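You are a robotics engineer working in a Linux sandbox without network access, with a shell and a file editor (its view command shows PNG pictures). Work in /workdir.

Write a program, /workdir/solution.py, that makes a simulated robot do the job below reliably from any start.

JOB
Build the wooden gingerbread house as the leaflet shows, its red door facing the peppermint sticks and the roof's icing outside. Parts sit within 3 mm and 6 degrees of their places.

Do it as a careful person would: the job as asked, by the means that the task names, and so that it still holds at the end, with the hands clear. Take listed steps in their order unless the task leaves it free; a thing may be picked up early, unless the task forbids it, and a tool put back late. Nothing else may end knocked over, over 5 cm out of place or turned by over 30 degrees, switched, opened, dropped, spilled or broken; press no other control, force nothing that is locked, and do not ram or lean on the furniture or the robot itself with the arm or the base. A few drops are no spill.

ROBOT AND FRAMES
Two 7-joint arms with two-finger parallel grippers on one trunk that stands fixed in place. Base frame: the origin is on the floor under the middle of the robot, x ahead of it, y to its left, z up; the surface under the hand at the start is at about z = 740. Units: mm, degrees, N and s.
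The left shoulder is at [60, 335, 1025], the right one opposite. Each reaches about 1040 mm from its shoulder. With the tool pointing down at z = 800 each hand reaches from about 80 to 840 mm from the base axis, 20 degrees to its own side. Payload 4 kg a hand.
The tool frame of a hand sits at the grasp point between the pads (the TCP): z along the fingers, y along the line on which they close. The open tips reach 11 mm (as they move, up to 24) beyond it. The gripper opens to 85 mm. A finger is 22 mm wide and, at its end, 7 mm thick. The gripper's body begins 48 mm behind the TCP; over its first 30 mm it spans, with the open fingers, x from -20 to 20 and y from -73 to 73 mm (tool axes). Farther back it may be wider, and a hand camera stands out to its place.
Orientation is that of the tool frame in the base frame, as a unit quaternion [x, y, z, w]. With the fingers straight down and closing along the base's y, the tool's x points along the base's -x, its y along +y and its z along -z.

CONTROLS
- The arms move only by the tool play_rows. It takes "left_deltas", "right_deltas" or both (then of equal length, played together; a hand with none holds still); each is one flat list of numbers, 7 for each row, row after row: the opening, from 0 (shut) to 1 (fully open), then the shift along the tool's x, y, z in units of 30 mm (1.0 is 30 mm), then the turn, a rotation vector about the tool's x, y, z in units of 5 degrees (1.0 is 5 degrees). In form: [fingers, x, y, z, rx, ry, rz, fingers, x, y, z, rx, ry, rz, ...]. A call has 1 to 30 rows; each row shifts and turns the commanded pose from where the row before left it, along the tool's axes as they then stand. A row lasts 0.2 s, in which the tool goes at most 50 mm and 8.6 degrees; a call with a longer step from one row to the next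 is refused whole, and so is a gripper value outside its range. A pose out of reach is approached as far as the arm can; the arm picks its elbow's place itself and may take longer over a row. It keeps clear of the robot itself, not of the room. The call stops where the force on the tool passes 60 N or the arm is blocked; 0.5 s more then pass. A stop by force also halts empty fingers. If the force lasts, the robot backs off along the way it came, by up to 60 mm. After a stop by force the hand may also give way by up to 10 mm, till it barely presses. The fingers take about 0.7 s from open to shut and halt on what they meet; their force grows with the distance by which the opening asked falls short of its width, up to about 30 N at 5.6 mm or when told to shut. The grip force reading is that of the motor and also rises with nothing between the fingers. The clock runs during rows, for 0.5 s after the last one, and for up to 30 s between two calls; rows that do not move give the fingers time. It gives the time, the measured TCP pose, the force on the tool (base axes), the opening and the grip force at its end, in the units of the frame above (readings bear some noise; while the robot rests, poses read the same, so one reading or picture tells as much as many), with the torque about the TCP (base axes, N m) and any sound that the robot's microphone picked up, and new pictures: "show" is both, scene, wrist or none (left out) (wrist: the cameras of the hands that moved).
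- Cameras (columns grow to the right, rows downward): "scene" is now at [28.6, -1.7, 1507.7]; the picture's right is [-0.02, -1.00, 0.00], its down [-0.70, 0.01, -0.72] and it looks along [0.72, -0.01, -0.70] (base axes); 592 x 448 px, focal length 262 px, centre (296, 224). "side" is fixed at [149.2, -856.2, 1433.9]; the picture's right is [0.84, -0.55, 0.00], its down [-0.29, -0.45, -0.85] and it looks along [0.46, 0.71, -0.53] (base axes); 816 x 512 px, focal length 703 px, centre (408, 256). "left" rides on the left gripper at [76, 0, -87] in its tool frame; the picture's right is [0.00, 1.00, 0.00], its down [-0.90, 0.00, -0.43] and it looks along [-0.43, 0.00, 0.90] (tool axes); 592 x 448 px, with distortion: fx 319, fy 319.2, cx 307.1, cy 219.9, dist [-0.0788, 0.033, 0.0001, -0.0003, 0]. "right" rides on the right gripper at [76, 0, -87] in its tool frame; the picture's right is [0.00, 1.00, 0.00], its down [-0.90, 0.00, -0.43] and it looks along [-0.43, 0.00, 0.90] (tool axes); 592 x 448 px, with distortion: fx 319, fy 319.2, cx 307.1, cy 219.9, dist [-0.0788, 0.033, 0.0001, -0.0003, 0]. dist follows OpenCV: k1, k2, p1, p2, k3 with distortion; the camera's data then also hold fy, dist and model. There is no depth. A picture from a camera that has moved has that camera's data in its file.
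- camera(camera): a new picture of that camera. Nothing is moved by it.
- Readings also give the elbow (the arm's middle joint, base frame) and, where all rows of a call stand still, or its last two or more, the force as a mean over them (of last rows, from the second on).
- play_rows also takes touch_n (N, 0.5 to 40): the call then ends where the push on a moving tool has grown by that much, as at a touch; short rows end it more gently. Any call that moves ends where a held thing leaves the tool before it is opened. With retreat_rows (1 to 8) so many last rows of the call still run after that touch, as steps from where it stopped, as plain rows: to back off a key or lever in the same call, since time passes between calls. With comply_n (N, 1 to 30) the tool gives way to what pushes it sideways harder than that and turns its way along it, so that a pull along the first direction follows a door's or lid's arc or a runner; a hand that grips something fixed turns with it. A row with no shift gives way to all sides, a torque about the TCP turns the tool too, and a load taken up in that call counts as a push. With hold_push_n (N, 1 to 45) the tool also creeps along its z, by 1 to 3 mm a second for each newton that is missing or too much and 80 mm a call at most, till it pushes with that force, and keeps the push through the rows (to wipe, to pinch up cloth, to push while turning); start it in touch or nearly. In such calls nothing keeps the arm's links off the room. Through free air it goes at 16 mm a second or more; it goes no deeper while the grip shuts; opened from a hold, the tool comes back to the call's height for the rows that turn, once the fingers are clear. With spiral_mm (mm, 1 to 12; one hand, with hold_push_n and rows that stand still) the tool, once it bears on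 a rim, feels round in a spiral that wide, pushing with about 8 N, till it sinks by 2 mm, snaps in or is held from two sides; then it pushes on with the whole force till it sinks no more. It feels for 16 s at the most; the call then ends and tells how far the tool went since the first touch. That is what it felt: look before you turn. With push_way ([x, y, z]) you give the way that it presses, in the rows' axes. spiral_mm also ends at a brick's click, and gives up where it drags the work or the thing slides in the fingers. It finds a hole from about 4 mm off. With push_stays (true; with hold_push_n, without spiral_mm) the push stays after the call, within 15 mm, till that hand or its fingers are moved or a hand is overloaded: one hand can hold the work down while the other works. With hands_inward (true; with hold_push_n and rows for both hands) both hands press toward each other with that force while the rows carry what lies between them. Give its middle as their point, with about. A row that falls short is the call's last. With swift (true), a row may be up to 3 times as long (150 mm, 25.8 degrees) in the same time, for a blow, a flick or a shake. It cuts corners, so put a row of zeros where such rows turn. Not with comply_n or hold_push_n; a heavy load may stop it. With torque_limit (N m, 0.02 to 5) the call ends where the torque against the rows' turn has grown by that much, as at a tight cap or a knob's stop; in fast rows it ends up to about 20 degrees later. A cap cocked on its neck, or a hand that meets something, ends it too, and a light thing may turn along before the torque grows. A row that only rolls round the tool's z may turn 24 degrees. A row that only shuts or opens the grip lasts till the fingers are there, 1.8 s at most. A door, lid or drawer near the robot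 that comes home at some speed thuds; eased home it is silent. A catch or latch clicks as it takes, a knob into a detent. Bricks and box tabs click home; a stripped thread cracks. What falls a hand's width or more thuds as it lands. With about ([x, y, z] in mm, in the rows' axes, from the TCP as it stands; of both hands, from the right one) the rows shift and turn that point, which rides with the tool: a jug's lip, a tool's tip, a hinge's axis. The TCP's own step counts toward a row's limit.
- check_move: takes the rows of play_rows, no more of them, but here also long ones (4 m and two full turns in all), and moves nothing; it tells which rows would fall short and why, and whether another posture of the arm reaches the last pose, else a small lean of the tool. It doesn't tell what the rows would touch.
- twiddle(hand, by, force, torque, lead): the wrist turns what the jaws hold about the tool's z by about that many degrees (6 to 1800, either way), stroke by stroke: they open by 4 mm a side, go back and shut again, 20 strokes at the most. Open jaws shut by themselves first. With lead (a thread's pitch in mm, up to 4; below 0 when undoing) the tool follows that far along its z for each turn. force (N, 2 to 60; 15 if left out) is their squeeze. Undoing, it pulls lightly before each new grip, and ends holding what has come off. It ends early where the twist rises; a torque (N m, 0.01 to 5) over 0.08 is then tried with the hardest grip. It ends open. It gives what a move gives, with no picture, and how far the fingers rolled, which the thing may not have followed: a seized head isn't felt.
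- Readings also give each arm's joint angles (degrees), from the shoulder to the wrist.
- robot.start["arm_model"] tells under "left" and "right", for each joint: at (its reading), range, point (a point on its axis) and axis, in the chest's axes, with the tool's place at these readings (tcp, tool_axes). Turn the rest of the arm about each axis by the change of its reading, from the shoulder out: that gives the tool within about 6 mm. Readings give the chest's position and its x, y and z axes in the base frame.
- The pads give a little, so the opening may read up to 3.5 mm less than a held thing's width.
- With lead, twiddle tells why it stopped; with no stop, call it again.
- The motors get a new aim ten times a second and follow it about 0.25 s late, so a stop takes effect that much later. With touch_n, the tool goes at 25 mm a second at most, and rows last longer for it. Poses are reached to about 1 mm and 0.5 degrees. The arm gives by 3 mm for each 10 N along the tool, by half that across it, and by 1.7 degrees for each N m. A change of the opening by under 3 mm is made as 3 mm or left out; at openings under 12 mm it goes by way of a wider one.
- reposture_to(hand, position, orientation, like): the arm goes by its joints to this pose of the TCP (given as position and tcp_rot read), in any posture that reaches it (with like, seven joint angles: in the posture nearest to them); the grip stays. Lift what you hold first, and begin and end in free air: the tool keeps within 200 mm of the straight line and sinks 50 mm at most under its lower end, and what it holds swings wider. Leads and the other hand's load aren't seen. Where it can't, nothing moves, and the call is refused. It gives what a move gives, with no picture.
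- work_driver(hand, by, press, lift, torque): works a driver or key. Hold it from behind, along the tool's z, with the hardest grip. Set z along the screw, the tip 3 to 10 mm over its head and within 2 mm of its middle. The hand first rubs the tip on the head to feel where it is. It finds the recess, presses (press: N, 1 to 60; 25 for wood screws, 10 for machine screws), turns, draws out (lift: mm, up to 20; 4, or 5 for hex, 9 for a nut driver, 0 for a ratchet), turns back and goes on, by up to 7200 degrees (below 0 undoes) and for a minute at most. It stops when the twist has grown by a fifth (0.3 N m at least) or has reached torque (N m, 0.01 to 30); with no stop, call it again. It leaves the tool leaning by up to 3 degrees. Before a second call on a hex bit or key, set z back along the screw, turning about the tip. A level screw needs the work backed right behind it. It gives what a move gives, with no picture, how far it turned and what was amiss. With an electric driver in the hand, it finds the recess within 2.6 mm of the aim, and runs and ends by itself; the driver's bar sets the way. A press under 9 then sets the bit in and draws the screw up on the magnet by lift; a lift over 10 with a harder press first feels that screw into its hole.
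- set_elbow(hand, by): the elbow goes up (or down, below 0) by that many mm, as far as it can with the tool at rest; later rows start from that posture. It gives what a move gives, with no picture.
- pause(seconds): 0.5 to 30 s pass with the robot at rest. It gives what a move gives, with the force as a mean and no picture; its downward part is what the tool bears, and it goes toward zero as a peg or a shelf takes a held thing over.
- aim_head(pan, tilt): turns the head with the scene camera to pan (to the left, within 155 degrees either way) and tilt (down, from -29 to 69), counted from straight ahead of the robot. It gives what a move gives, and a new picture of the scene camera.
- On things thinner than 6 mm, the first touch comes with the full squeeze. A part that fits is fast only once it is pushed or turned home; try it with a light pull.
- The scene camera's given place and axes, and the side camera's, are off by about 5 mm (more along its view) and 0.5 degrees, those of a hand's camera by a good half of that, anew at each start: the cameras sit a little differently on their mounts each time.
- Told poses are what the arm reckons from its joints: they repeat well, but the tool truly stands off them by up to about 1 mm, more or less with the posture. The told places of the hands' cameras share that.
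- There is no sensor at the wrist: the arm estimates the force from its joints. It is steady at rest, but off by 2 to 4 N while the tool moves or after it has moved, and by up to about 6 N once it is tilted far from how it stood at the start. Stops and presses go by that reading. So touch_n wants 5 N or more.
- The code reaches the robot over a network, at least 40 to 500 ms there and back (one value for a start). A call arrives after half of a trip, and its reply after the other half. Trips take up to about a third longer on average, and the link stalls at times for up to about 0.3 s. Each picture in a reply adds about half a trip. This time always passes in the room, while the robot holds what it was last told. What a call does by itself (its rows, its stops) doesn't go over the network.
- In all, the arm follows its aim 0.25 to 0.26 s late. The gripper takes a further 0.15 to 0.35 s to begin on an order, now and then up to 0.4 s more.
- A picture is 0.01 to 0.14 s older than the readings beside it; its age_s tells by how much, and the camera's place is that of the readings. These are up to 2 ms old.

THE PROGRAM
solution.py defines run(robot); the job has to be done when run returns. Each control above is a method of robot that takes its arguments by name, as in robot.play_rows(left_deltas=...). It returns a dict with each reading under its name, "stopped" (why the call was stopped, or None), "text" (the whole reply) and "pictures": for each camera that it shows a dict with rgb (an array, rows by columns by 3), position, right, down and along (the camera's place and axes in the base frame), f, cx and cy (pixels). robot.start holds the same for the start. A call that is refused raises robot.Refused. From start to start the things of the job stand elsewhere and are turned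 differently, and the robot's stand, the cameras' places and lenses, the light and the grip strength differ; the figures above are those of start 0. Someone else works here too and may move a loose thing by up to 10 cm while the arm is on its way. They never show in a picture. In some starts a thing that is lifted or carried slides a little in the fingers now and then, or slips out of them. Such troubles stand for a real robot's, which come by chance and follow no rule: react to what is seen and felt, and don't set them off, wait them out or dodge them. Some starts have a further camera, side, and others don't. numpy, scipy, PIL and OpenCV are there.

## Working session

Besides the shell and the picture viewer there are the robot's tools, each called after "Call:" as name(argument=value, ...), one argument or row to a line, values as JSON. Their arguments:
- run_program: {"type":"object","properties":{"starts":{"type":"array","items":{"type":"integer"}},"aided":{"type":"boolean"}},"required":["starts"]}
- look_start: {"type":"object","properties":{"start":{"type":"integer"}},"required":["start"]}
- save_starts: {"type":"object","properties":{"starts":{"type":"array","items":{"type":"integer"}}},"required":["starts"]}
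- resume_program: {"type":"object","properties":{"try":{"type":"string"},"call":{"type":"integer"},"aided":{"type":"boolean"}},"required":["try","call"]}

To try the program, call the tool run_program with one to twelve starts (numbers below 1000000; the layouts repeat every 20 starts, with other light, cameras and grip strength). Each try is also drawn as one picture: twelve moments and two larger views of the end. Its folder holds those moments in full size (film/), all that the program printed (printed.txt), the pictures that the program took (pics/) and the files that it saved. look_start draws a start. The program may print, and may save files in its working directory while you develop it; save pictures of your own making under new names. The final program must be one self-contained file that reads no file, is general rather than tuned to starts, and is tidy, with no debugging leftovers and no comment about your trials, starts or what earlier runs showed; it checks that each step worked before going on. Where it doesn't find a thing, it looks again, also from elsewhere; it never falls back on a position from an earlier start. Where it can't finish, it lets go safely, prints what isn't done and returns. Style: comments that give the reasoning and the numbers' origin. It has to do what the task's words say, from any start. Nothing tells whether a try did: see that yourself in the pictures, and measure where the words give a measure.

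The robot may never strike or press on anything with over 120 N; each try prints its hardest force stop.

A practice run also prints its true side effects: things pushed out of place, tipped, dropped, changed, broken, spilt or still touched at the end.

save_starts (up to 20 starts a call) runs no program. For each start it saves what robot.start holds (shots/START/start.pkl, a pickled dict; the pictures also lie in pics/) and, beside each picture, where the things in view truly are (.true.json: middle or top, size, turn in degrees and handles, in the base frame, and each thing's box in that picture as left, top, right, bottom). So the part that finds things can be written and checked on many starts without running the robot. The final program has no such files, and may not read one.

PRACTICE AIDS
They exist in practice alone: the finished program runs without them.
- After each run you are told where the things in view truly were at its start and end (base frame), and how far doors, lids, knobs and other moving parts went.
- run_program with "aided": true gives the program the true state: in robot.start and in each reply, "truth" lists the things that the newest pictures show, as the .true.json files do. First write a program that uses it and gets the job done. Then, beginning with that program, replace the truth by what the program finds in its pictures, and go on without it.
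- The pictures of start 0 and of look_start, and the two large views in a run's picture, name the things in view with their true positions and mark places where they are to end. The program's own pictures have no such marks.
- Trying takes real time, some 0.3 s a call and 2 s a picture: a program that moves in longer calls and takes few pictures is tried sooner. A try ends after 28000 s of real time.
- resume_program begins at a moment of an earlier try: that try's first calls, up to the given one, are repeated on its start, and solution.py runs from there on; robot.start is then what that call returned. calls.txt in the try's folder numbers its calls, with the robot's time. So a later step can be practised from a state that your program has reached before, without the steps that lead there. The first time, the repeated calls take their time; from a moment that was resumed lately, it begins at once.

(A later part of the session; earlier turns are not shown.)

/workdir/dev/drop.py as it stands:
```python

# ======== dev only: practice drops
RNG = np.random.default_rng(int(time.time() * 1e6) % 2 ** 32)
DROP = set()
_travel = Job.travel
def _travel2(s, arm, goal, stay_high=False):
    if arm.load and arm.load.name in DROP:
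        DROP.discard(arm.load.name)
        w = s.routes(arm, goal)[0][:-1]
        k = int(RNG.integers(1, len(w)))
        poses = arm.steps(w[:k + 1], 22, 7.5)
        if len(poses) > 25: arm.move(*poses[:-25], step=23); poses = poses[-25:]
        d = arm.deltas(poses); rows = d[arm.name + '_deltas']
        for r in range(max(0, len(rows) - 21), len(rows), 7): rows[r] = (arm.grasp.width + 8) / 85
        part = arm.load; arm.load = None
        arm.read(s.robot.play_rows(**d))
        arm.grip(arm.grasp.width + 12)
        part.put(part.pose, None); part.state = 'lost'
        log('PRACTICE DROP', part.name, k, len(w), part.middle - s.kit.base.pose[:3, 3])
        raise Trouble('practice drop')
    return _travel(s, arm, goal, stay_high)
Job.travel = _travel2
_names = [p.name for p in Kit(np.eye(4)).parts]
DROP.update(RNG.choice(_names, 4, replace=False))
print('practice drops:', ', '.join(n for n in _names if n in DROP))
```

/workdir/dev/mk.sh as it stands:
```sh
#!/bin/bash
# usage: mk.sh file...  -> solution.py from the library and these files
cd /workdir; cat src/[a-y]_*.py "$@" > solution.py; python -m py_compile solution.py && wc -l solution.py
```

```bash
cd /workdir && sed -n 290,540p src/g_job.py
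```

```text
            raise Trouble('the snow base has been moved')
        return held[2, 3] - seen[2, 3]

    def choose_place(self, arm, part):
        """Of the part's like poses on the base, the one that leaves the opened hand most room."""
        def cost(place):
            tool = self.kit.base.pose @ place @ inverse(part.local)
            yaw = arm.outward_yaw(tool)
            return abs(yaw - 80) / 100 + (yaw < -25) * 20 - self.gap(arm, tool, 8, arm.grasp.opening, [self.kit.base])
        return min((part.place @ turn(z=yaw) for yaw in part.turns), key=cost)

    def let_go(self, arm, place, opening):
        part, arm.load = arm.load, None
        part.parent, part.local, part.state = self.kit.base, place, 'placed'
        arm.grip(opening)

    def insert(self, arm, part):
        """Sets a part's tab, peg or tenon into its hole."""
        base, place = self.kit.base, self.choose_place(arm, part)
        depth = 27 if part.kind == 'chimney' else TAB

        def tool(height, aside=(0, 0), yaw=0.0):
            return base.pose @ shift(*aside, height) @ place @ turn(z=yaw) @ inverse(part.local)

        # A wall has only 1 mm to spare on each side between the gables, so it comes down askew, and so far
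        # inward that its end can't catch on a gable's edge as it is squared. The ornaments come down a little
        # outward, away from the roof's overhang and the gables' hooks.
        askew = 30 * arm.side * (part.kind == 'wall')
        away = unit(place[:2, 3] - (HOUSE_X, 0)) * dict(wall=-16, stick=12, tree=12, gumdrop=12).get(part.kind, 0)
        self.go_over(arm, base, lambda: tool(depth + ROOM, away, askew))
        arm.move(tool(arm.at[2, 3] - tool(0)[2, 3], away, askew), tool(depth + ROOM, away, askew), step=20)
        arm.move(tool(depth + ROOM, away), tool(depth + ROOM), step=10, swing=5)
        slid = self.look_at_load(arm)

        def feel(aside):
            """Lowers the part till it touches; gives how far above home it is if it never slid."""
            start = min(arm.at[2, 3] - tool(0)[2, 3], depth + 10)
            if not arm.move(tool(start + 1, aside), tool(depth + 4, aside), step=4, touch=8):
                arm.move(tool(depth + 2, aside), tool(-4 - max(slid, 0), aside), step=3, touch=8)
            return arm.at[2, 3] - tool(0)[2, 3] + slid

        # Chamfers lead it in from 1.2 mm off, so the tries lie 1.8 mm apart. If it has slid down the
        # fingers, home feels like the rim; then the touches on the true rim tell the two apart.
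        tries = [(0, 0), (0, 0), *circle(0, 0, 1.8, 6), *circle(0, 0, 3.4, 10), (0, 0)]
        touches = []
        while tries:
            aside = tries.pop(0)
            height = feel(aside)
            touches.append((height, aside))
            rim = max(depth - 1, *(touch[0] for touch in touches))
            if height < rim - 7.5:
                break
            deepest, there = min(touches, key=lambda touch: touch[0])
            if len(touches) == 1 and height < TAB - 3:
                tries.insert(0, 4 * unit(place[:2, 0] * np.sign(place[:2, 0] @ (away + 0.1))))
            elif deepest < rim - 7.5 and len(touches) < 30:
                tries.insert(0, there)
            arm.move(lifted(arm.at, depth + 4), step=7)
        else:
            # Its hold was misjudged; passing it from hand to hand measures that anew.
            arm.grasp = arm.grasp._replace(for_placing=False)
            arm.move(tool(depth + ROOM), tool(depth + ROOM, away), tool(depth + ROOM, away, askew), step=7, swing=5)
            raise Trouble('the %s does not go into its hole' % part.name)
        self.let_go(arm, place, arm.grasp.opening)
        arm.move(arm.at @ shift(z=-50), step=15)

    def lay_roof(self, arm, part):
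        """Stands a panel in the hooks and lowers it on one finger, since the other would be trapped under it."""
        base, side = self.kit.base, np.sign(part.place[1, 3])

        def tool(height):
            # 1 mm up the slope, from where it slides into the hooks by itself.
            return base.pose @ roof_place(side, 75) @ shift(0.6, 0, height + 0.8) @ inverse(part.local)

        self.go_over(arm, base, lambda: tool(30))
        arm.move(tool(30), step=20)
        slid = self.look_at_load(arm)
        if not arm.move(tool(20), tool(10), step=4, touch=6):
            arm.move(tool(6), tool(-6 - max(slid, 0)), step=2, touch=5)
        # The hooks' tips are 6 mm above their corners.
        if arm.at[2, 3] - tool(0)[2, 3] > 4:
            arm.grasp = arm.grasp._replace(for_placing=part.troubles % 3 < 2)
            arm.move(tool(30), step=7)
            raise Trouble('the %s does not go down into the hooks' % part.name)
        standing = base.pose @ roof_place(side, 75)
        grip = inverse(standing) @ arm.at
        self.let_go(arm, part.place, 24)
        # The upper edge rests on the inner pad, ever nearer its tip. The second panel falls the last
        # 7 degrees, as the finger would otherwise press on the first.
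        arc = [(68, 21), (60, 13), (53, 9), (47, 6), (42, 6), (40, 6)]
        if sum(other.kind == 'roof' for other in self.kit.on(base)) > 1:
            arc = arc[:4]
        waypoints = []
        for slope, overlap in arc:
            edge = apply(inverse(roof_place(side, 75)) @ roof_place(side, slope), (PLATE / 2, 0, ROOF_LENGTH - TAB))
            position = (edge[0] - 24 / 2, grip[1, 3], edge[2] + finger_tip(24) - overlap)
            waypoints.append(standing @ pose(position, grip[:3, :3]))
        arm.move(*waypoints, step=4)
        arm.move(arm.at @ shift(z=-11), step=3)
        arm.move(lifted(arm.at, 50), step=15)

    def straighten(self, part):
        """A gable has 6 degrees of play in its slot and stays leaning once it is past 4; a finger pushes it back."""
        home, part.is_pinpointed = self.kit.base.pose @ part.place, False
        normal = home[:3, 0] * np.sign(home[:3, 0] @ part.pose[:3, 2])
        # A roof panel drags the other gable along, so under one the two are left to share the lean.
        is_roofed = any(p.kind == 'roof' and p.off(self.kit.base.pose @ p.place)[0] < 20 for p in self.kit.parts)
        arm = self.arm_for(part.middle + (0, 50 * (-1) ** part.troubles, 0))
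        # Under the roof only its lower half and its hooks can be got at.
        for y, z in ((0, 100), (48 * arm.side, 45), (0, 60), (74 * arm.side, 65), (0, 15)):
            upright = apply(home, (0, y, z)) + normal * PLATE / 2
            leaning = normal * (normal @ (apply(part.pose, (0, y, z)) - apply(home, (0, y, z))) + 1)
            if self.poke(arm, part, upright + leaning, normal, -leaning * (0.6 if is_roofed else 1)):
                part.parent, part.local, part.state = self.kit.base, part.place, 'placed'
                if self.verify(arm, part, [self.look(arm)]):
                    return
                break
        raise Trouble('the %s still leans' % part.name)

    # ------------------------------------------------------------ the whole

    def prepare(self, attempt):
        """Finds the kit and calibrates the hands' cameras on it; later attempts look with the head turned."""
        self.clear_hands()
        reply = self.robot.aim_head(pan=(0, 20, -20)[attempt % 3], tilt=52) if attempt else self.robot.start
        self.find_base(reply['pictures'])
        for arm in self.arms:
            self.park(arm)
        self.calibrate(self.right)
        self.lay_out(self.kit.base.pose)
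        self.park(self.right)
        self.calibrate(self.left, self.kit.base.pose)

    def inspect(self):
        """Looks the house over from three sides; what isn't in its place afterwards counts as loose or lost."""
        base = self.kit.base
        arm = self.left if self.left.at[1, 3] - base.middle[1] < base.middle[1] - self.right.at[1, 3] else self.right
        self.park(self.other(arm))
        views = self.look_round(arm, apply(base.pose, (0, 0, 40)), (260, 320, 380))
        self.follow(base, views[0])
        # Under the roof a wall can neither be seen well nor get out of its slot.
        roofed = sum(part.kind == 'roof' for part in self.kit.on(base)) == 2
        return all(self.verify(arm, part, views) for part in self.kit.on(base) if not (roofed and part.kind == 'wall'))

    def advance(self, part):
        """Takes the part one step toward its place."""
        if part.state != 'held':
            part.earlier_troubles = part.troubles
        if part.state == 'waiting':
            self.pick(part)
        elif part.state == 'lost':
            self.find(part)
        elif part.state == 'loose':
            mm, degrees = part.off(self.kit.base.pose @ part.place)
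            if not part.is_pinpointed:
                self.look_closely(part, self.close_views(self.arm_for(part.middle), part))
            elif part.kind == 'gable' and mm < 8 and degrees < 8:
                self.straighten(part)
            else:
                self.fetch(part)
        else:
            arm = self.left if self.left.load is part else self.right
            self.park(self.other(arm))
            if part.troubles > part.earlier_troubles + 3:
                return self.set_down(arm)
            if arm.is_wound_up and (part.troubles > part.earlier_troubles or arm.joints[5] < 0):
                self.park(arm)
            if not arm.grasp.for_placing:
                return self.hand_over(arm)
            (self.lay_roof if part.kind == 'roof' else self.insert)(arm, part)
            if not self.verify(arm, part, [self.look(arm)]):
                raise Trouble('the %s does not sit in its place' % part.name)

    def build(self):
        """Works through the leaflet's steps. The house is inspected before the roof goes on,
        before the chimney and at the end; also after each trouble, and once a loose part has been fetched."""
        for attempt in range(6):
            try:
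                self.prepare(attempt)
                break
            except (Trouble, self.robot.Refused) as trouble:
                print('%s; looking again' % trouble)
        else:
            raise Failure('the kit was not found')
        inspected, is_suspect = None, False     # how many parts were still to do when the house was last found sound
        for _ in range(250):                    # two steps a part, and plenty to spare for troubles
            to_do = [part for part in self.kit.parts if part.state != 'placed']
            part = next((arm.load for arm in self.arms if arm.load), to_do[0] if to_do else None)
            state = part.state if part else 'waiting'
            is_stage = not part or state == 'waiting' and part.name in ('right roof panel', 'chimney')
            is_due = is_stage and inspected != len(to_do) or is_suspect and state in ('waiting', 'loose')
            try:
                if is_due and self.kit.on(self.kit.base):
                    is_suspect = not self.inspect()
                    inspected = None if is_suspect else len(to_do)
                elif part:
                    self.advance(part)
                    is_suspect |= state == 'loose' and part.state == 'held'
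                else:
                    return
            except (Trouble, self.robot.Refused) as trouble:
                print('%s; trying again' % trouble)
                part, is_suspect = part or self.kit.parts[-1], True
                part.troubles += 1
                if part.troubles > 16:
                    raise Failure('the %s gave trouble too often' % part.name) from trouble
        raise Failure('the parts do not stay in their places')

    def set_down(self, arm):
        """Lowers what the hand holds onto its side's block, or where that is crowded onto the table, and lets go."""
        part = arm.load
        standing = [body for body in self.kit.parts if body.state in ('waiting', 'placed', 'loose')]
        spots = [apply(self.kit.board.pose, (x, arm.side * y, 40)) for y in (250, 440) for x in (0, -70, 70)]
        spot = max(spots, key=lambda spot: clearance(part.shape, pose(spot - part.middle) @ part.pose, standing, 45))
        # The hand goes upright if it can. However it leans, the wrist (55 mm in radius) stays above the block.
        for tool in (hand_pose(spot, arm.side * 90), hand_pose(spot, arm.yaw_and_lean(arm.at)[0]), arm.at):
            with contextlib.suppress(Shortfall):
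                if self.try_travel(arm, pose(spot - apply(tool @ part.local, part.shape.middle)) @ tool, True):
                    break
        lowest = min(*apply(part.pose, part.shape.corners)[:, 2], arm.linkage(arm.joints)[0][5, 2] - 100)
        arm.move(lifted(arm.at, self.kit.table.pose[2, 3] - lowest), step=5, touch=6)
        arm.move(lifted(arm.at, 3))     # else the opening fingers might drag what they touch
        arm.load, part.state = None, 'loose'
        part.put(part.pose, None)
        arm.grip(arm.grasp.opening)
        arm.move(arm.at @ shift(z=-50), step=15)

    def clear_hands(self):
        """Leaves both hands empty and out of the way. Till the kit is found they stay where they started."""
        for arm in sorted((arm for arm in self.arms if arm.backdrop), key=lambda arm: bool(arm.load)):
            with contextlib.suppress(Trouble, self.robot.Refused):
                if arm.load:
                    self.set_down(arm)
                self.park(arm)


def run(robot):
    job = Job(robot)
    try:
        job.build()
        print('The house is built.')
    except Exception as error:      # whatever has ended the job, the hands must still let go and leave
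        missing = ', '.join(part.name for part in job.kit.parts if part.state != 'placed')
        print('Not finished: %s. Not done: %s.' % (error, missing or 'the last inspection'))
    job.clear_hands()
```

```bash
cd /workdir && cat dev/rec.py dev/dbg.py dev/lg.sh && sed 's/^DROP.update.*/DROP.update(["chimney", *RNG.choice(_names[-3:], 2, replace=False)])/' dev/drop.py > dev/drop2.py && dev/mk.sh dev/rec.py dev/dbg.py dev/drop2.py && ls runs | tail -5
```

```text
import pickle, time
np.set_printoptions(suppress=True, precision=2, linewidth=200)
class Rec:
    """dev only: records every call so a run can be replayed offline"""
    def __init__(s, robot):
        s._r = robot; s.Refused = robot.Refused; s.start = robot.start
        s._f = open('rec.pkl', 'wb'); s._dump(('start', {}, s._pack(robot.start)))
    def _dump(s, x): pickle.dump(x, s._f); s._f.flush()
    def _pack(s, r):
        r = dict(r)
        if r.get('pictures'):
            r['pictures'] = {k: {**p, 'rgb': cv2.imencode('.png', np.asarray(p['rgb']))[1]} for k, p in r['pictures'].items()}
        return r
    def __getattr__(s, name):
        f = getattr(s._r, name)
        def call(**kw):
            try: r = f(**kw)
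            except s.Refused as e:
                s._dump((name, kw, ('refused', str(e)))); raise
            s._dump((name, kw, s._pack(r))); return r
        return call

# ======== dev only: logging
import sys, traceback
LOG = open('log.txt', 'w')
CTX = dict(truth=None, t=0, n=0)
def log(*a):
    print('[%d %.0f]' % (CTX['n'], CTX['t']), *a, file=LOG); LOG.flush()
_dump = Rec._dump
def _dump2(s, x):
    _dump(s, x); n, kw, r = x
    if n != 'start': CTX['n'] += 1
    if isinstance(r, dict):
        CTX['t'] = r.get('time_s', CTX['t'])
        if r.get('truth') and r.get('pictures'): CTX['truth'] = r['truth']
        if r.get('stopped') and "row's line" not in r['stopped']: log('STOPPED', r['stopped'])
        snd = [l for l in r.get('text', '').split('\n') if 'sound' in l or 'heard' in l]
        if snd: log('SOUND', snd)
        if n == 'check_move' and 'would fall short' in r['text']: log('CHECK', r['text'][:300].replace('\n', ' | '))
Rec._dump = _dump2
def truth_of(b):
    key = {'wall': 'side wall', 'roof': 'roof', 'stick': 'stick', 'tree': 'tree'}.get(getattr(b, 'kind', ''), 'slotted' if 'block' in b.name else b.name)
    c = [t for t in CTX['truth'] or [] if key in t['name']]
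    if not c: return ''
    t = min(c, key=lambda t: np.linalg.norm(t['centre'] - b.middle))
    return 'truth-model %s yaw %s tilt %s' % (t['centre'] - b.middle, t['yaw'], t['tilt'])
_fit = Fit.__init__
QUIET = [0]
def _fit2(s, body, *a, **k):
    _fit(s, body, *a, **k)
    if not QUIET[0]: log('   fit', body.name, 'match %.2f n %d' % (s.match, s.count), s.step, truth_of(body))
Fit.__init__ = _fit2
_move = Arm.move
def _move2(s, *w, **k):
    r = _move(s, *w, **k)
    log('   move', s.name, k.get('touch') or '', 'TOUCH' if r else '', 'at', s.at[:3, 3], 'err', s.at[:3, 3] - w[-1][:3, 3], '%.2f' % apart(s.at, w[-1])[1], 'w', s.width, 'q', s.joints.round().astype(int))
    return r
Arm.move = _move2
def _wrap(name):
    f = getattr(Job, name)
    def g(s, *a, **k):
        log(name, *[x.name for x in a if hasattr(x, 'name')])
        t = time.process_time()
        try:
            r = f(s, *a, **k)
        except (Trouble, s.robot.Refused) as e:
            log('TROUBLE in', name, e); raise
        if isinstance(r, (bool, np.bool_, float)): log('  ->', name, r)
        if time.process_time() - t > 8: log('  cpu', name, '%.0f' % (time.process_time() - t))
        return r
    setattr(Job, name, g)
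for _n in ('calibrate', 'pick', 'insert', 'lay_roof', 'look_at_load', 'take', 'fetch', 'poke', 'drag', 'hand_over', 'measure_hold', 'straighten',
           'inspect', 'find', 'look_closely', 'verify', 'set_down', 'loose_grasps'): _wrap(_n)
_cal = calibrate
def calibrate(arm, base, s):
    r = _cal(arm, base, s); log('MOUNT', arm.name, pose_step(arm.mount), 'base', pose_step(base.pose), 'worst %.1f' % r, arm.white); return r
_best = best_fit
def best_fit(part, *a):
    QUIET[0] += 1
    try: f = _best(part, *a)
    finally: QUIET[0] -= 1
    log('   best', part.name, 'match %.2f n %d' % (f.match, f.count), 'at', part.middle, 'tilt %.0f' % np.degrees(np.arccos(np.clip(part.pose[2, 2], -1, 1))), truth_of(part))
    return f
_take = Job.take
def _take2(s, arm, part, grasp):
    y, l = arm.yaw_and_lean(part.pose @ grasp.pose)
    log('   GRASP', 'w %.0f/%.0f tip %s yaw %.0f lean %s' % (grasp.width, grasp.opening, apply(grasp.pose, (0, 0, finger_tip(grasp.width))).round(), y, l.round()), 'placing' * grasp.for_placing)
    return _take(s, arm, part, grasp)
Job.take = _take2
_job_init = Job.__init__
def _job_init2(s, robot):
    _job_init(s, Rec(robot))
Job.__init__ = _job_init2
_run = run
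def run(robot):
    try:
        _run(robot)
    except Exception as e:
        log('CRASH', traceback.format_exc()); print('CRASH', repr(e)[:200])
    finally:
        print('time %.0f calls %d' % (CTX['t'], CTX['n']))
SAMPLES = []
def _hook(name, kind):
    f = getattr(Job, name)
    def g(s, *a, **k):
        views = f(s, *a, **k)
        part = a[3] if len(a) > 3 else CTX.get('sought')
        if part is not None and sum(o['name'] == part.name for o in SAMPLES) < 4:
            SAMPLES.append(dict(call=CTX['n'], name=part.name, kind='close' if len(a) > 3 else 'far', calls=[v.call for v in views],
                                cal=(a[0].mount, a[0].white, a[0].world), cam=a[0].name,
                                hands=[[(h.pose, w) for h, w in zip(v.hands, v.widths)] for v in views],
                                bodies=[(b.name, b.pose, getattr(b, 'state', None)) for b in (s.kit.board, *s.kit.holders, *s.kit.parts)]))
            pickle.dump(SAMPLES, open('locs2.pkl', 'wb'))
        return views
    setattr(Job, name, g)
_hook('look_round', '')
_look = Job.look
def _look2(s, arm):
    v = _look(s, arm); v.call = CTX['n']; v.widths = [a.width for a in s.arms]; return v
Job.look = _look2
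_find = Job.find
def _find2(s, part):
    CTX['sought'] = part
    try: return _find(s, part)
    finally: CTX['sought'] = None
Job.find = _find2
_safe = Arm.safe_stretch
def _safe2(s, poses):
    n = CTX['n']; r = _safe(s, poses)
    if len(r) < len(poses) or CTX['n'] > n: log('ELBOW', s.name, len(r), len(poses), 'raised', CTX['n'] - n, 'gaps', s.elbow_gaps(poses)[[0, -1]], s.joints)
    return r
Arm.safe_stretch = _safe2
_clear = Job.step_clear
def _clear2(s, arm):
    at = arm.at; _clear(s, arm)
    if arm.at is not at: log('SIDESTEP', arm.name, arm.at[:3, 3] - at[:3, 3], arm.load and arm.load.name)
Job.step_clear = _clear2
#!/bin/bash
# lg.sh run [from-call] [to-call]
awk -v a=${2:-0} -v b=${3:-99999} '{n=substr($1,2)+0; if(n>=a&&n<=b)print}' /workdir/runs/$1/log.txt | sed 's/truth-model/tm/; s/  */ /g; s/\[ /[/g; s/ \]/]/g; s/ q \[.*//; s/match //' | cut -c1-150
2231 solution.py
031_start149
031_start151
031_start157
032_start149
033_start149
```

Call:
run_program(
  starts=[160,161,162,163,164,165],
  aided=true,
)

```text
start 160: the program ran to its end; ended at 1506 s after 946 calls; force stops 0; side effects: none; picture: runs/034_start160/film.png
truly, at the start (base frame, mm): door gable middle [562.0, 250.0, 825.0], turned -90.0 degrees; window gable middle [614.0, 250.0, 825.0], turned -90.0 degrees; side wall panel middle [514.0, 250.0, 799.0], turned -90.0 degrees; side wall panel middle [464.0, 250.0, 799.0], turned -90.0 degrees; roof panel middle [617.0, -250.0, 801.0], turned -90.0 degrees; roof panel middle [567.0, -250.0, 801.0], turned -90.0 degrees; chimney middle [504.0, -250.0, 792.0], turned -90.0 degrees; fir tree middle [409.0, 290.0, 802.0], turned -90.0 degrees; fir tree middle [409.0, 210.0, 802.0], turned -90.0 degrees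; peppermint stick middle [464.0, -195.0, 790.0], turned -90.0 degrees; peppermint stick middle [464.0, -305.0, 790.0], turned -90.0 degrees; red gumdrop middle [409.0, -305.0, 777.0], turned -90.0 degrees; yellow gumdrop middle [409.0, -195.0, 777.0], turned -90.0 degrees; green gumdrop middle [409.0, -250.0, 777.0], turned -90.0 degrees; slotted block middle [509.0, 250.0, 763.0], turned -90.0 degrees; slotted block middle [509.0, -250.0, 763.0], turned -90.0 degrees
truly, at the end (base frame, mm): door gable middle [482.0, 0.0, 827.0], turned -90.0 degrees; window gable middle [574.0, 0.0, 827.0], turned -90.0 degrees; side wall panel middle [529.0, -50.0, 801.0], turned 180.0 degrees; side wall panel middle [529.0, 50.0, 801.0], turned -180.0 degrees; roof panel middle [529.0, 33.0, 865.0], turned 180.0 degrees; roof panel middle [529.0, -33.0, 865.0], turned 0.0 degrees; chimney middle [529.0, 0.0, 902.0], turned -90.0 degrees; fir tree middle [477.0, -98.0, 804.0], turned -90.0 degrees; fir tree middle [477.0, 98.0, 804.0], turned -90.0 degrees; peppermint stick middle [452.0, 32.0, 792.0], turned 0.0 degrees; peppermint stick middle [452.0, -32.0, 792.0], turned 176.0 degrees; red gumdrop middle [423.0, 80.0, 779.0], turned -112.0 degrees; yellow gumdrop middle [419.0, 0.0, 779.0], turned 0.0 degrees; green gumdrop middle [423.0, -80.0, 779.0], turned -56.0 degrees; slotted block middle [509.0, -254.0, 763.0], turned -89.0 degrees; slotted block middle [509.0, 250.0, 763.0], turned -90.0 degrees
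practice drops: chimney, red gumdrop, green gumdrop
practice drop; trying again
the chimney had to be moved clear; trying again
the chimney had to be moved clear; trying again
the right stick slipped out of the fingers; trying again
practice drop; trying again
practice drop; trying again
The house is built.
time 1506 calls 946

start 161: the program ran to its end; ended at 1184 s after 813 calls; force stops 0; side effects: none; picture: runs/034_start161/film.png
truly, at the start (base frame, mm): door gable middle [462.0, 250.0, 825.0], turned -90.0 degrees; window gable middle [514.0, 250.0, 825.0], turned -90.0 degrees; side wall panel middle [414.0, 250.0, 799.0], turned -90.0 degrees; side wall panel middle [364.0, 250.0, 799.0], turned -90.0 degrees; roof panel middle [517.0, -250.0, 801.0], turned -90.0 degrees; roof panel middle [467.0, -250.0, 801.0], turned -90.0 degrees; chimney middle [404.0, -250.0, 792.0], turned -90.0 degrees; fir tree middle [309.0, 290.0, 802.0], turned -90.0 degrees; fir tree middle [309.0, 210.0, 802.0], turned -90.0 degrees; peppermint stick middle [364.0, -195.0, 790.0], turned -90.0 degrees; peppermint stick middle [364.0, -305.0, 790.0], turned -90.0 degrees; red gumdrop middle [309.0, -305.0, 777.0], turned -90.0 degrees; yellow gumdrop middle [309.0, -195.0, 777.0], turned -90.0 degrees; green gumdrop middle [309.0, -250.0, 777.0], turned -90.0 degrees; slotted block middle [409.0, 250.0, 763.0], turned -90.0 degrees; slotted block middle [409.0, -250.0, 763.0], turned -90.0 degrees
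truly, at the end (base frame, mm): door gable middle [383.0, 0.0, 827.0], turned -90.0 degrees; window gable middle [474.0, 0.0, 827.0], turned -90.0 degrees; side wall panel middle [429.0, -50.0, 801.0], turned -180.0 degrees; side wall panel middle [429.0, 50.0, 801.0], turned 180.0 degrees; roof panel middle [429.0, 33.0, 865.0], turned 180.0 degrees; roof panel middle [429.0, -33.0, 865.0], turned 0.0 degrees; chimney middle [429.0, 0.0, 902.0], turned -90.0 degrees; fir tree middle [377.0, -98.0, 804.0], turned -90.0 degrees; fir tree middle [377.0, 98.0, 804.0], turned -89.0 degrees; peppermint stick middle [352.0, 32.0, 792.0], turned 0.0 degrees; peppermint stick middle [352.0, -31.0, 792.0], turned 13.0 degrees; red gumdrop middle [323.0, 80.0, 779.0], turned 1.0 degrees; yellow gumdrop middle [319.0, 0.0, 779.0], turned -60.0 degrees; green gumdrop middle [323.0, -80.0, 779.0], turned 15.0 degrees; slotted block middle [409.0, 250.0, 763.0], turned -90.0 degrees; slotted block middle [409.0, -250.0, 763.0], turned -90.0 degrees
practice drops: chimney, red gumdrop, yellow gumdrop
the door gable does not sit in its place; trying again
practice drop; trying again
practice drop; trying again
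practice drop; trying again
The house is built.
time 1184 calls 813

start 162: the program ran to its end; ended at 990 s after 660 calls; force stops 0; side effects: none; picture: runs/034_start162/film.png
truly, at the start (base frame, mm): door gable middle [462.0, 200.0, 825.0], turned -90.0 degrees; window gable middle [514.0, 200.0, 825.0], turned -90.0 degrees; side wall panel middle [414.0, 200.0, 799.0], turned -90.0 degrees; side wall panel middle [364.0, 200.0, 799.0], turned -90.0 degrees; roof panel middle [517.0, -300.0, 801.0], turned -90.0 degrees; roof panel middle [467.0, -300.0, 801.0], turned -90.0 degrees; chimney middle [404.0, -300.0, 792.0], turned -90.0 degrees; fir tree middle [309.0, 240.0, 802.0], turned -90.0 degrees; fir tree middle [309.0, 160.0, 802.0], turned -90.0 degrees; peppermint stick middle [364.0, -245.0, 790.0], turned -90.0 degrees; peppermint stick middle [364.0, -355.0, 790.0], turned -90.0 degrees; red gumdrop middle [309.0, -355.0, 777.0], turned -90.0 degrees; yellow gumdrop middle [309.0, -245.0, 777.0], turned -90.0 degrees; green gumdrop middle [309.0, -300.0, 777.0], turned -90.0 degrees; slotted block middle [409.0, -300.0, 763.0], turned -90.0 degrees; slotted block middle [409.0, 200.0, 763.0], turned -90.0 degrees
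truly, at the end (base frame, mm): door gable middle [382.0, -50.0, 827.0], turned -90.0 degrees; window gable middle [475.0, -50.0, 827.0], turned -91.0 degrees; side wall panel middle [429.0, -100.0, 801.0], turned -180.0 degrees; side wall panel middle [429.0, 0.0, 801.0], turned -180.0 degrees; roof panel middle [430.0, -17.0, 865.0], turned -180.0 degrees; roof panel middle [430.0, -83.0, 865.0], turned 0.0 degrees; chimney middle [430.0, -50.0, 902.0], turned -90.0 degrees; fir tree middle [377.0, -148.0, 804.0], turned -90.0 degrees; fir tree middle [377.0, 49.0, 804.0], turned -90.0 degrees; peppermint stick middle [352.0, -18.0, 792.0], turned 0.0 degrees; peppermint stick middle [352.0, -82.0, 792.0], turned 0.0 degrees; red gumdrop middle [323.0, 31.0, 779.0], turned -29.0 degrees; yellow gumdrop middle [319.0, -49.0, 779.0], turned 25.0 degrees; green gumdrop middle [323.0, -130.0, 779.0], turned -63.0 degrees; slotted block middle [409.0, 200.0, 763.0], turned -90.0 degrees; slotted block middle [409.0, -300.0, 763.0], turned -90.0 degrees
practice drops: chimney, yellow gumdrop, green gumdrop
practice drop; trying again
practice drop; trying again
practice drop; trying again
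The house is built.
time 990 calls 660

start 163: the program ran to its end; ended at 1007 s after 689 calls; force stops 0; side effects: none; picture: runs/034_start163/film.png
truly, at the start (base frame, mm): door gable middle [512.0, 350.0, 825.0], turned -90.0 degrees; window gable middle [564.0, 350.0, 825.0], turned -90.0 degrees; side wall panel middle [464.0, 350.0, 799.0], turned -90.0 degrees; side wall panel middle [414.0, 350.0, 799.0], turned -90.0 degrees; roof panel middle [567.0, -150.0, 801.0], turned -90.0 degrees; roof panel middle [517.0, -150.0, 801.0], turned -90.0 degrees; chimney middle [454.0, -150.0, 792.0], turned -90.0 degrees; fir tree middle [359.0, 390.0, 802.0], turned -90.0 degrees; fir tree middle [359.0, 310.0, 802.0], turned -90.0 degrees; peppermint stick middle [414.0, -95.0, 790.0], turned -90.0 degrees; peppermint stick middle [414.0, -205.0, 790.0], turned -90.0 degrees; red gumdrop middle [359.0, -205.0, 777.0], turned -90.0 degrees; yellow gumdrop middle [359.0, -95.0, 777.0], turned -90.0 degrees; green gumdrop middle [359.0, -150.0, 777.0], turned -90.0 degrees; slotted block middle [459.0, -150.0, 763.0], turned -90.0 degrees; slotted block middle [459.0, 350.0, 763.0], turned -90.0 degrees
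truly, at the end (base frame, mm): door gable middle [432.0, 100.0, 827.0], turned -90.0 degrees; window gable middle [524.0, 100.0, 827.0], turned -90.0 degrees; side wall panel middle [479.0, 50.0, 801.0], turned -180.0 degrees; side wall panel middle [479.0, 150.0, 801.0], turned -180.0 degrees; roof panel middle [479.0, 133.0, 865.0], turned 180.0 degrees; roof panel middle [478.0, 67.0, 865.0], turned 0.0 degrees; chimney middle [479.0, 100.0, 902.0], turned 90.0 degrees; fir tree middle [427.0, 2.0, 804.0], turned -90.0 degrees; fir tree middle [427.0, 198.0, 804.0], turned -90.0 degrees; peppermint stick middle [402.0, 132.0, 792.0], turned 3.0 degrees; peppermint stick middle [402.0, 69.0, 792.0], turned 0.0 degrees; red gumdrop middle [373.0, 181.0, 779.0], turned -31.0 degrees; yellow gumdrop middle [369.0, 101.0, 779.0], turned 9.0 degrees; green gumdrop middle [373.0, 21.0, 779.0], turned 72.0 degrees; slotted block middle [459.0, 350.0, 763.0], turned -90.0 degrees; slotted block middle [459.0, -150.0, 763.0], turned -90.0 degrees
practice drops: chimney, yellow gumdrop, green gumdrop
practice drop; trying again
practice drop; trying again
practice drop; trying again
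The house is built.
time 1007 calls 689

start 164: the program ran to its end; ended at 1244 s after 717 calls; force stops 0; side effects: house red drop on the floor; picture: runs/034_start164/film.png
truly, at the start (base frame, mm): door gable middle [462.0, 250.0, 825.0], turned -90.0 degrees; window gable middle [514.0, 250.0, 825.0], turned -90.0 degrees; side wall panel middle [414.0, 250.0, 799.0], turned -90.0 degrees; side wall panel middle [364.0, 250.0, 799.0], turned -90.0 degrees; roof panel middle [517.0, -250.0, 801.0], turned -90.0 degrees; roof panel middle [467.0, -250.0, 801.0], turned -90.0 degrees; chimney middle [404.0, -250.0, 792.0], turned -90.0 degrees; fir tree middle [309.0, 290.0, 802.0], turned -90.0 degrees; fir tree middle [309.0, 210.0, 802.0], turned -90.0 degrees; peppermint stick middle [364.0, -195.0, 790.0], turned -90.0 degrees; peppermint stick middle [364.0, -305.0, 790.0], turned -90.0 degrees; red gumdrop middle [309.0, -305.0, 777.0], turned -90.0 degrees; yellow gumdrop middle [309.0, -195.0, 777.0], turned -90.0 degrees; green gumdrop middle [309.0, -250.0, 777.0], turned -90.0 degrees; slotted block middle [409.0, 250.0, 763.0], turned -90.0 degrees; slotted block middle [409.0, -250.0, 763.0], turned -90.0 degrees
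truly, at the end (base frame, mm): door gable middle [382.0, 0.0, 827.0], turned -90.0 degrees; window gable middle [475.0, 0.0, 827.0], turned -90.0 degrees; side wall panel middle [429.0, -50.0, 801.0], turned 180.0 degrees; side wall panel middle [429.0, 50.0, 801.0], turned 180.0 degrees; roof panel middle [430.0, 33.0, 865.0], turned 180.0 degrees; roof panel middle [428.0, -33.0, 865.0], turned 0.0 degrees; chimney middle [429.0, 0.0, 902.0], turned 90.0 degrees; fir tree middle [377.0, -98.0, 804.0], turned -90.0 degrees; fir tree middle [377.0, 99.0, 804.0], turned -90.0 degrees; peppermint stick middle [352.0, 32.0, 792.0], turned 2.0 degrees; peppermint stick middle [352.0, -32.0, 792.0], turned -6.0 degrees; red gumdrop middle [299.0, -104.0, 11.0], turned 63.0 degrees; yellow gumdrop middle [309.0, -195.0, 777.0], turned -90.0 degrees; green gumdrop middle [309.0, -250.0, 777.0], turned -90.0 degrees; slotted block middle [409.0, 250.0, 763.0], turned -90.0 degrees; slotted block middle [409.0, -250.0, 763.0], turned -90.0 degrees
practice drops: chimney, red gumdrop, yellow gumdrop
the left roof panel does not sit in its place; trying again
practice drop; trying again
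practice drop; trying again
Not finished: the red gumdrop is nowhere on the table. Not done: red gumdrop, yellow gumdrop, green gumdrop.
time 1244 calls 717

start 165: the program ran to its end; ended at 926 s after 639 calls; force stops 0; side effects: none; picture: runs/034_start165/film.png
truly, at the start (base frame, mm): door gable middle [512.0, 300.0, 825.0], turned -90.0 degrees; window gable middle [564.0, 300.0, 825.0], turned -90.0 degrees; side wall panel middle [464.0, 300.0, 799.0], turned -90.0 degrees; side wall panel middle [414.0, 300.0, 799.0], turned -90.0 degrees; roof panel middle [567.0, -200.0, 801.0], turned -90.0 degrees; roof panel middle [517.0, -200.0, 801.0], turned -90.0 degrees; chimney middle [454.0, -200.0, 792.0], turned -90.0 degrees; fir tree middle [359.0, 340.0, 802.0], turned -90.0 degrees; fir tree middle [359.0, 260.0, 802.0], turned -90.0 degrees; peppermint stick middle [414.0, -145.0, 790.0], turned -90.0 degrees; peppermint stick middle [414.0, -255.0, 790.0], turned -90.0 degrees; red gumdrop middle [359.0, -255.0, 777.0], turned -90.0 degrees; yellow gumdrop middle [359.0, -145.0, 777.0], turned -90.0 degrees; green gumdrop middle [359.0, -200.0, 777.0], turned -90.0 degrees; slotted block middle [459.0, 300.0, 763.0], turned -90.0 degrees; slotted block middle [459.0, -200.0, 763.0], turned -90.0 degrees
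truly, at the end (base frame, mm): door gable middle [432.0, 50.0, 827.0], turned -90.0 degrees; window gable middle [524.0, 50.0, 827.0], turned -90.0 degrees; side wall panel middle [479.0, 0.0, 801.0], turned -180.0 degrees; side wall panel middle [479.0, 100.0, 801.0], turned -180.0 degrees; roof panel middle [480.0, 83.0, 865.0], turned 180.0 degrees; roof panel middle [479.0, 17.0, 865.0], turned 0.0 degrees; chimney middle [479.0, 50.0, 902.0], turned -90.0 degrees; fir tree middle [427.0, -48.0, 804.0], turned -90.0 degrees; fir tree middle [427.0, 148.0, 804.0], turned -90.0 degrees; peppermint stick middle [402.0, 82.0, 792.0], turned 1.0 degrees; peppermint stick middle [402.0, 18.0, 792.0], turned 0.0 degrees; red gumdrop middle [373.0, 130.0, 779.0], turned -24.0 degrees; yellow gumdrop middle [369.0, 50.0, 779.0], turned 89.0 degrees; green gumdrop middle [373.0, -30.0, 779.0], turned 14.0 degrees; slotted block middle [459.0, -200.0, 763.0], turned -90.0 degrees; slotted block middle [459.0, 300.0, 763.0], turned -90.0 degrees
practice drops: chimney, red gumdrop, yellow gumdrop
practice drop; trying again
practice drop; trying again
practice drop; trying again
The house is built.
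time 926 calls 639
```

```bash
cd /workdir && for r in 160 161 162 163 164 165; do echo == $r; grep -n "PRACTICE\|TROUBLE\|GRASP.*w \(8\|14\|16\|21\|22\|32\|30\|64\)/.*[^g]$\|SOUND" runs/034_start$r/log.txt | cut -c1-170 | sed 's/^[0-9]*://' | grep -v placing; done
```

```text
== 160
[218 314] PRACTICE DROP chimney 11 13 [ 29.03 -21.28 175.93]
[218 314] TROUBLE in insert practice drop
[261 406] TROUBLE in drag the chimney had to be moved clear
[261 406] TROUBLE in fetch the chimney had to be moved clear
[291 469] TROUBLE in drag the chimney had to be moved clear
[291 469] TROUBLE in fetch the chimney had to be moved clear
[320 513]    GRASP w 14/32 tip [-12.   0. -13.] yaw -179 lean [ 1. -0.] 
[417 644] TROUBLE in insert the right stick slipped out of the fingers
[595 941] PRACTICE DROP red gumdrop 15 17 [-86.72  62.17  66.32]
[595 941] TROUBLE in insert practice drop
[652 1047]    GRASP w 8/26 tip [ -6.  -4. -13.] yaw 67 lean [  2. -23.] 
[747 1180] PRACTICE DROP green gumdrop 7 16 [ -88.23 -174.41   37.72]
[747 1180] TROUBLE in insert practice drop
[788 1248]    GRASP w 8/26 tip [  1.  -0. -16.] yaw -52 lean [26. -5.] 
== 161
[385 544] PRACTICE DROP chimney 3 13 [  11.43 -187.31   53.36]
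[385 544] TROUBLE in insert practice drop
[572 809] PRACTICE DROP red gumdrop 7 17 [ -86.98 -133.95   56.71]
[572 809] TROUBLE in insert practice drop
[663 959] PRACTICE DROP yellow gumdrop 6 14 [ -91.33 -104.75   38.03]
[663 959] TROUBLE in insert practice drop
[709 1050]    GRASP w 8/26 tip [ -4.   1. -11.] yaw -91 lean [28. -0.] 
== 162
[229 331] PRACTICE DROP chimney 4 13 [  13.29 -166.63   52.95]
[229 331] TROUBLE in insert practice drop
[455 658] PRACTICE DROP yellow gumdrop 5 14 [ -91.18 -119.84   38.26]
[455 658] TROUBLE in insert practice drop
[550 811] PRACTICE DROP green gumdrop 12 16 [ -86.27 -119.48   38.53]
[550 811] TROUBLE in insert practice drop
[597 904]    GRASP w 8/19 tip [ -2.  -0. -16.] yaw -13 lean [-23. -11.] 
== 163
[265 377] PRACTICE DROP chimney 10 13 [ 26.52 -41.45 175.43]
[265 377] TROUBLE in insert practice drop
[306 444]    GRASP w 14/32 tip [ 12.   0. -13.] yaw -102 lean [-0. -0.] 
[530 766] PRACTICE DROP yellow gumdrop 9 14 [-91.59 -59.96  38.23]
[530 766] TROUBLE in insert practice drop
[614 893] PRACTICE DROP green gumdrop 14 16 [-86.64 -98.04  39.11]
[614 893] TROUBLE in insert practice drop
== 164
[342 514] PRACTICE DROP chimney 11 13 [ 28.1  -20.5  174.88]
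[342 514] TROUBLE in insert practice drop
[382 582]    GRASP w 14/32 tip [ 12.   0. -13.] yaw -134 lean [ 1. -0.] 
[553 827] PRACTICE DROP red gumdrop 10 17 [-87.01 -60.34  89.62]
[553 827] TROUBLE in insert practice drop
== 165
[233 329] PRACTICE DROP chimney 5 13 [  14.99 -145.74   60.7 ]
[233 329] TROUBLE in insert practice drop
[419 592] PRACTICE DROP red gumdrop 4 17 [ -89.86 -207.56   56.42]
[419 592] TROUBLE in insert practice drop
[504 732] PRACTICE DROP yellow gumdrop 6 14 [ -92.49 -104.85   37.88]
[504 732] TROUBLE in insert practice drop
[544 805]    GRASP w 8/19 tip [ -7.   1. -13.] yaw -51 lean [11.  9.] 
```

View /workdir/runs/034_start164/film.png

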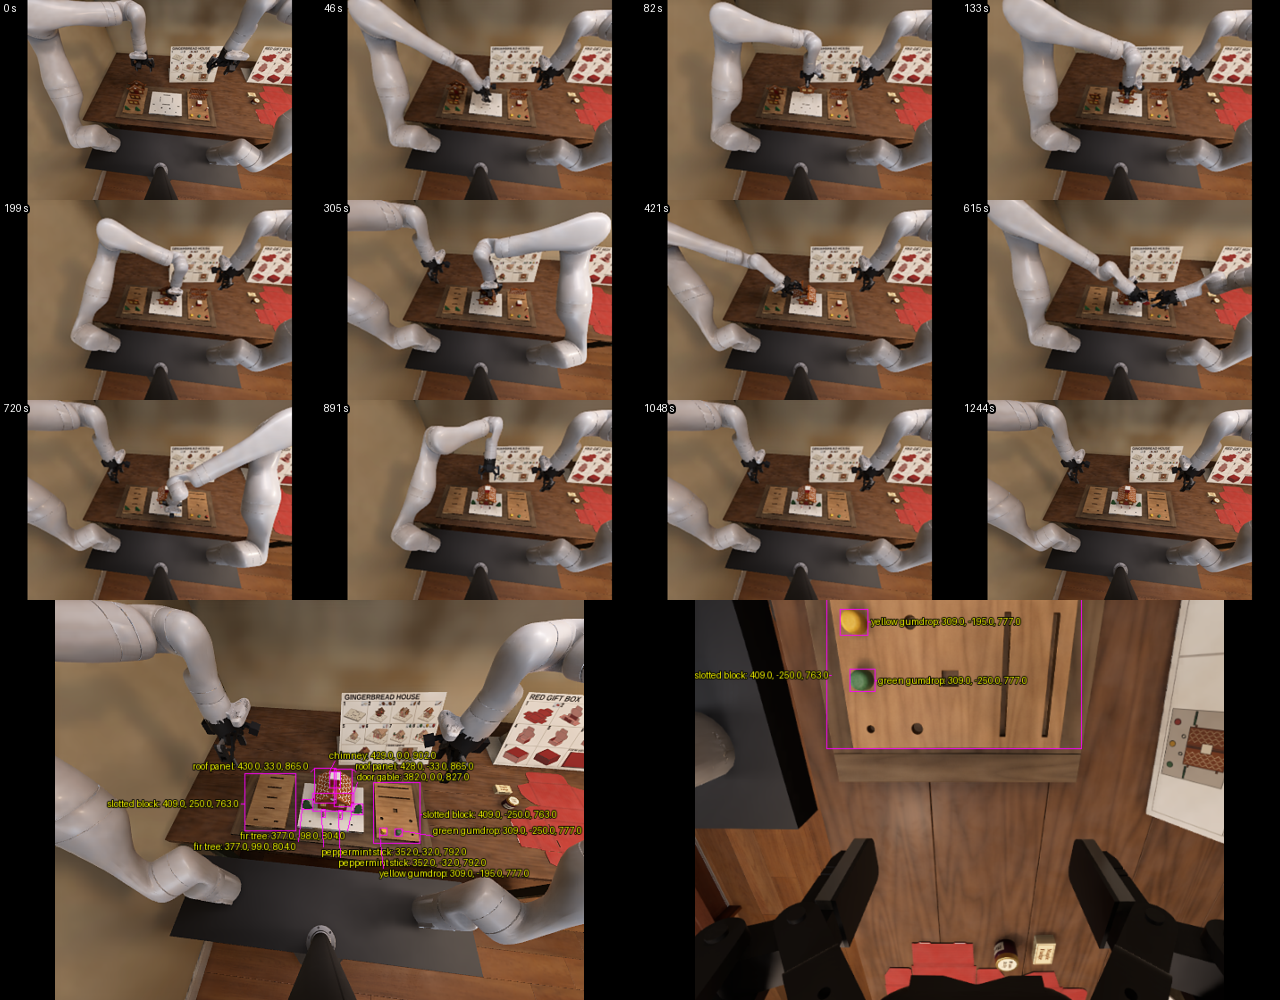

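```bash
cd /workdir && grep -n "insert door\|straighten\|fetch\|look_at_load\|verify" runs/034_start161/log.txt | head -20; dev/lg.sh 034_start161 55 100 | head -90
```

```text
40:[55 81] look_at_load left
48:[57 82]   -> look_at_load -0.3516196539952716
53:[63 90] verify left window gable
55:[63 90]   -> verify True
72:[78 109] look_at_load left
80:[80 110]   -> look_at_load 0.0
154:[155 223] verify left door gable
165:[167 240]   -> verify False
171:[179 260] verify left window gable
173:[179 260]   -> verify True
175:[179 260] fetch door gable
211:[222 325] look_at_load left
219:[224 326]   -> look_at_load 5.410180200001719
233:[239 346] verify left door gable
235:[239 346]   -> verify True
241:[251 362] verify left window gable
243:[251 362]   -> verify True
244:[251 362] verify left door gable
246:[251 362]   -> verify True
265:[269 390] look_at_load left
[55 81] move left at [473.8 -1.13 906.37] err [-0.23 0.05 0.67] 0.17 w 6.0
[55 81] look_at_load left
[57 82] fit window gable 0.97 n 110 [-0.3 -0.17 -0.35 0.01 -0.06 -0.32] tm [0.04 0.03 0.78] yaw -90.0 tilt 0
[57 82] fit window gable 0.96 n 111 [-0.33 -0.18 -0.21 0.02 -0.04 -0.31] tm [0.03 0.01 0.92] yaw -90.0 tilt 0
[57 82] fit window gable 0.98 n 108 [-0.14 -0.22 -2.15 0.01 -0.68 -0.32] tm [-0.01 -0.22 2.98] yaw -90.0 tilt 0
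[57 82] fit window gable 0.89 n 102 [0.11 -0.3 -0.98 0.11 2. -0.26] tm [-0.18 1.92 8.15] yaw -90.0 tilt 0
[57 82] fit window gable 0.89 n 102 [0.09 -0.32 -4.14 0.13 1.44 -0.26] tm [-0.22 1.59 8.99] yaw -90.0 tilt 0
[57 82] fit window gable 0.90 n 105 [-0.21 -0.34 -7.68 0.1 -0.44 -0.3] tm [-0.23 -0.22 9.45] yaw -90.0 tilt 0
[57 82] fit snow base 1.00 n 468 [-0.13 0.18 -0.02 -0. -0. 0.02] tm [0.07 0.5 -0.29] yaw -90.0 tilt 0
[57 82] -> look_at_load -0.3516196539952716
[58 84] move left 8 at [473.67 -1.26 887.33] err [-0.06 -0.01 0.01] 0.48 w 6.0
[59 86] move left 8 TOUCH at [474.07 -1.26 871.33] err [0.34 -0. 4.01] 0.18 w 6.0
[60 88] move left at [474.07 -1.26 871.33] err [0. 0. 0.] 0.00 w 32.0
[61 89] move left at [473.67 -0.98 921.03] err [-0.26 0.3 -0.3] 0.16 w 32.0
[63 90] verify left window gable
[63 90] fit window gable 0.78 n 125 [0.49 0.24 -1.08 0.64 -0.03 -0.09] tm [-0.4 0.39 1.77] yaw -90.0 tilt 0
[63 90] -> verify True
[63 90] pick door gable
[65 92] move left at [466.12 248.11 935.88] err [-0.72 -1.14 -0.76] 0.30 w 32.0
[67 93] fit left block 0.91 n 1026 [-0.18 0.29 -0.27 -0. 0. 0.06] tm [-2.71 0.3 1.21] yaw -90.0 tilt 0
[67 93] fit door gable 0.77 n 349 [0.05 0.25 -0.58 0.64 0.37 -0.08] tm [-3.24 0.13 1.78] yaw -90.0 tilt 0
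[67 93] GRASP w 6/32 tip [0. 0. 74.] yaw 90 lean [0. -0.] placing
[67 93] take left door gable
[68 94] move left at [467.16 249.63 913.54] err [0.5 0.02 -0.26] 0.14 w 32.0
[69 96] move left 10 at [466.37 250.26 879.14] err [-0.3 0.64 0.34] 0.09 w 32.0
[70 97] move left 10 at [466.37 249.46 868.44] err [-0.31 -0.15 -0.36] 0.23 w 32.0
[71 99] move left at [466.37 249.56 868.34] err [0. 0.1 -0.1] 0.00 w 6.0
[72 100] move left at [466.87 249.55 888.94] err [0.5 -0.01 0.6] 0.00 w 6.0
[72 100] insert left door gable
[74 106] move left at [382.92 -1.49 904.] err [-0.97 -0.85 -0.92] 0.24 w 6.0
[76 107] fit snow base 1.00 n 326 [0.25 0.4 0.03 -0. -0. -0.02] tm [-0.18 0.1 -0.32] yaw -90.0 tilt 0
[77 108] move left at [384.34 0.02 905.11] err [0.18 0.26 0.16] 0.16 w 6.0
[78 109] move left at [384.24 -0.08 905.11] err [0.08 0.16 0.16] 0.25 w 6.0
[78 109] look_at_load left
[80 110] fit door gable 0.36 n 135 [-0.04 -0.49 0.37 0.56 -0.02 0.01] tm [-0.5 16.74 -20.71] yaw -90.0 tilt 2
[80 110] fit door gable 0.37 n 139 [-0.16 -0.24 6.26 0.69 -3.76 0.22] tm [-0.32 14.49 -14.92] yaw -90.0 tilt 2
[80 110] fit door gable 0.43 n 144 [-0.14 -0.3 5.61 0.6 -1.34 0.25] tm [-0.37 15.79 -11.49] yaw -90.0 tilt 2
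[80 110] fit door gable 0.49 n 144 [-0.19 -0.28 3.73 0.5 -2.52 0.32] tm [-0.33 14.81 -9.41] yaw -90.0 tilt 2
[80 110] fit door gable 0.51 n 145 [-0.12 -0.25 4.71 0.4 -1.53 0.23] tm [-0.26 15.47 -4.4] yaw -90.0 tilt 2
[80 110] fit door gable 0.54 n 148 [-0.09 -0.33 3.2 0.4 -1.35 0.38] tm [-0.37 15.54 -1.9] yaw -90.0 tilt 2
[80 110] fit snow base 1.00 n 325 [-0.35 -0.02 0.01 -0. -0. 0.02] tm [0.17 0.13 -0.33] yaw -90.0 tilt 0
[80 110] -> look_at_load 0.0
[81 111] move left 8 TOUCH at [384.14 -0.35 903.43] err [0.33 -0.09 16.47] 0.55 w 6.0
[82 112] move left at [383.63 -1.05 919.43] err [-0.51 -0.7 -0.] 0.16 w 6.0
[83 114] move left 8 TOUCH at [384.43 -1.46 915.83] err [0.62 -1.2 28.87] 0.44 w 6.0
[84 115] move left at [383.53 -0.86 931.73] err [-0.9 0.6 -0.1] 0.16 w 6.0
[85 117] move left 8 TOUCH at [384.13 -1.06 915.33] err [0.32 -0.8 28.37] 0.25 w 6.0
[86 118] move left at [383.64 -0.16 931.13] err [-0.49 0.9 -0.2] 0.16 w 6.0
[87 120] move left 8 TOUCH at [384.53 -1.16 914.93] err [0.72 -0.9 27.97] 0.19 w 6.0
[88 121] move left at [384.54 -0.27 931.33] err [0.01 0.89 0.4] 0.11 w 6.0
[89 123] move left 8 TOUCH at [383.93 -1.05 914.43] err [0.12 -0.8 27.47] 0.19 w 6.0
[90 124] move left at [383.63 -0.76 930.53] err [-0.3 0.29 0.1] 0.57 w 6.0
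[91 126] move left 8 TOUCH at [384.23 -0.86 914.33] err [0.43 -0.6 27.37] 0.34 w 6.0
[92 128] move left at [383.93 -0.66 930.03] err [-0.3 0.19 -0.3] 0.18 w 6.0
[93 130] move left 8 TOUCH at [383.43 -1.65 913.93] err [-0.38 -1.39 26.97] 0.19 w 6.0
[94 131] move left at [383.34 0.04 929.93] err [-0.09 1.69 0.] 0.00 w 6.0
[95 133] move left 8 TOUCH at [384.43 -1.36 913.83] err [0.62 -1.1 26.87] 0.34 w 6.0
[96 134] move left at [384.04 -0.46 930.13] err [-0.39 0.89 0.3] 0.42 w 6.0
[97 136] move left 8 TOUCH at [384.13 -1.55 913.83] err [0.32 -1.3 26.87] 0.10 w 6.0
[98 137] move left at [384.33 -0.56 930.03] err [0.21 0.99 0.2] 0.11 w 6.0
[99 139] move left 8 TOUCH at [383.62 -2.45 913.33] err [-0.19 -2.19 26.37] 0.19 w 6.0
[100 140] move left at [383.54 -0.46 929.93] err [-0.09 1.99 0.6] 0.11 w 6.0
```

```bash
cd /workdir && grep "lay_roof\|straighten\|fetch\|verify left roof\|verify left left roof\|hand_over" runs/034_start164/log.txt | head -20
```

```text
[199 292] lay_roof right right roof panel
[223 326] lay_roof right left roof panel
[266 393] fetch left roof panel
[278 421] hand_over left
[304 456] lay_roof right left roof panel
[378 573] fetch chimney
[387 589] hand_over right
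[438 662] verify left left roof panel
```

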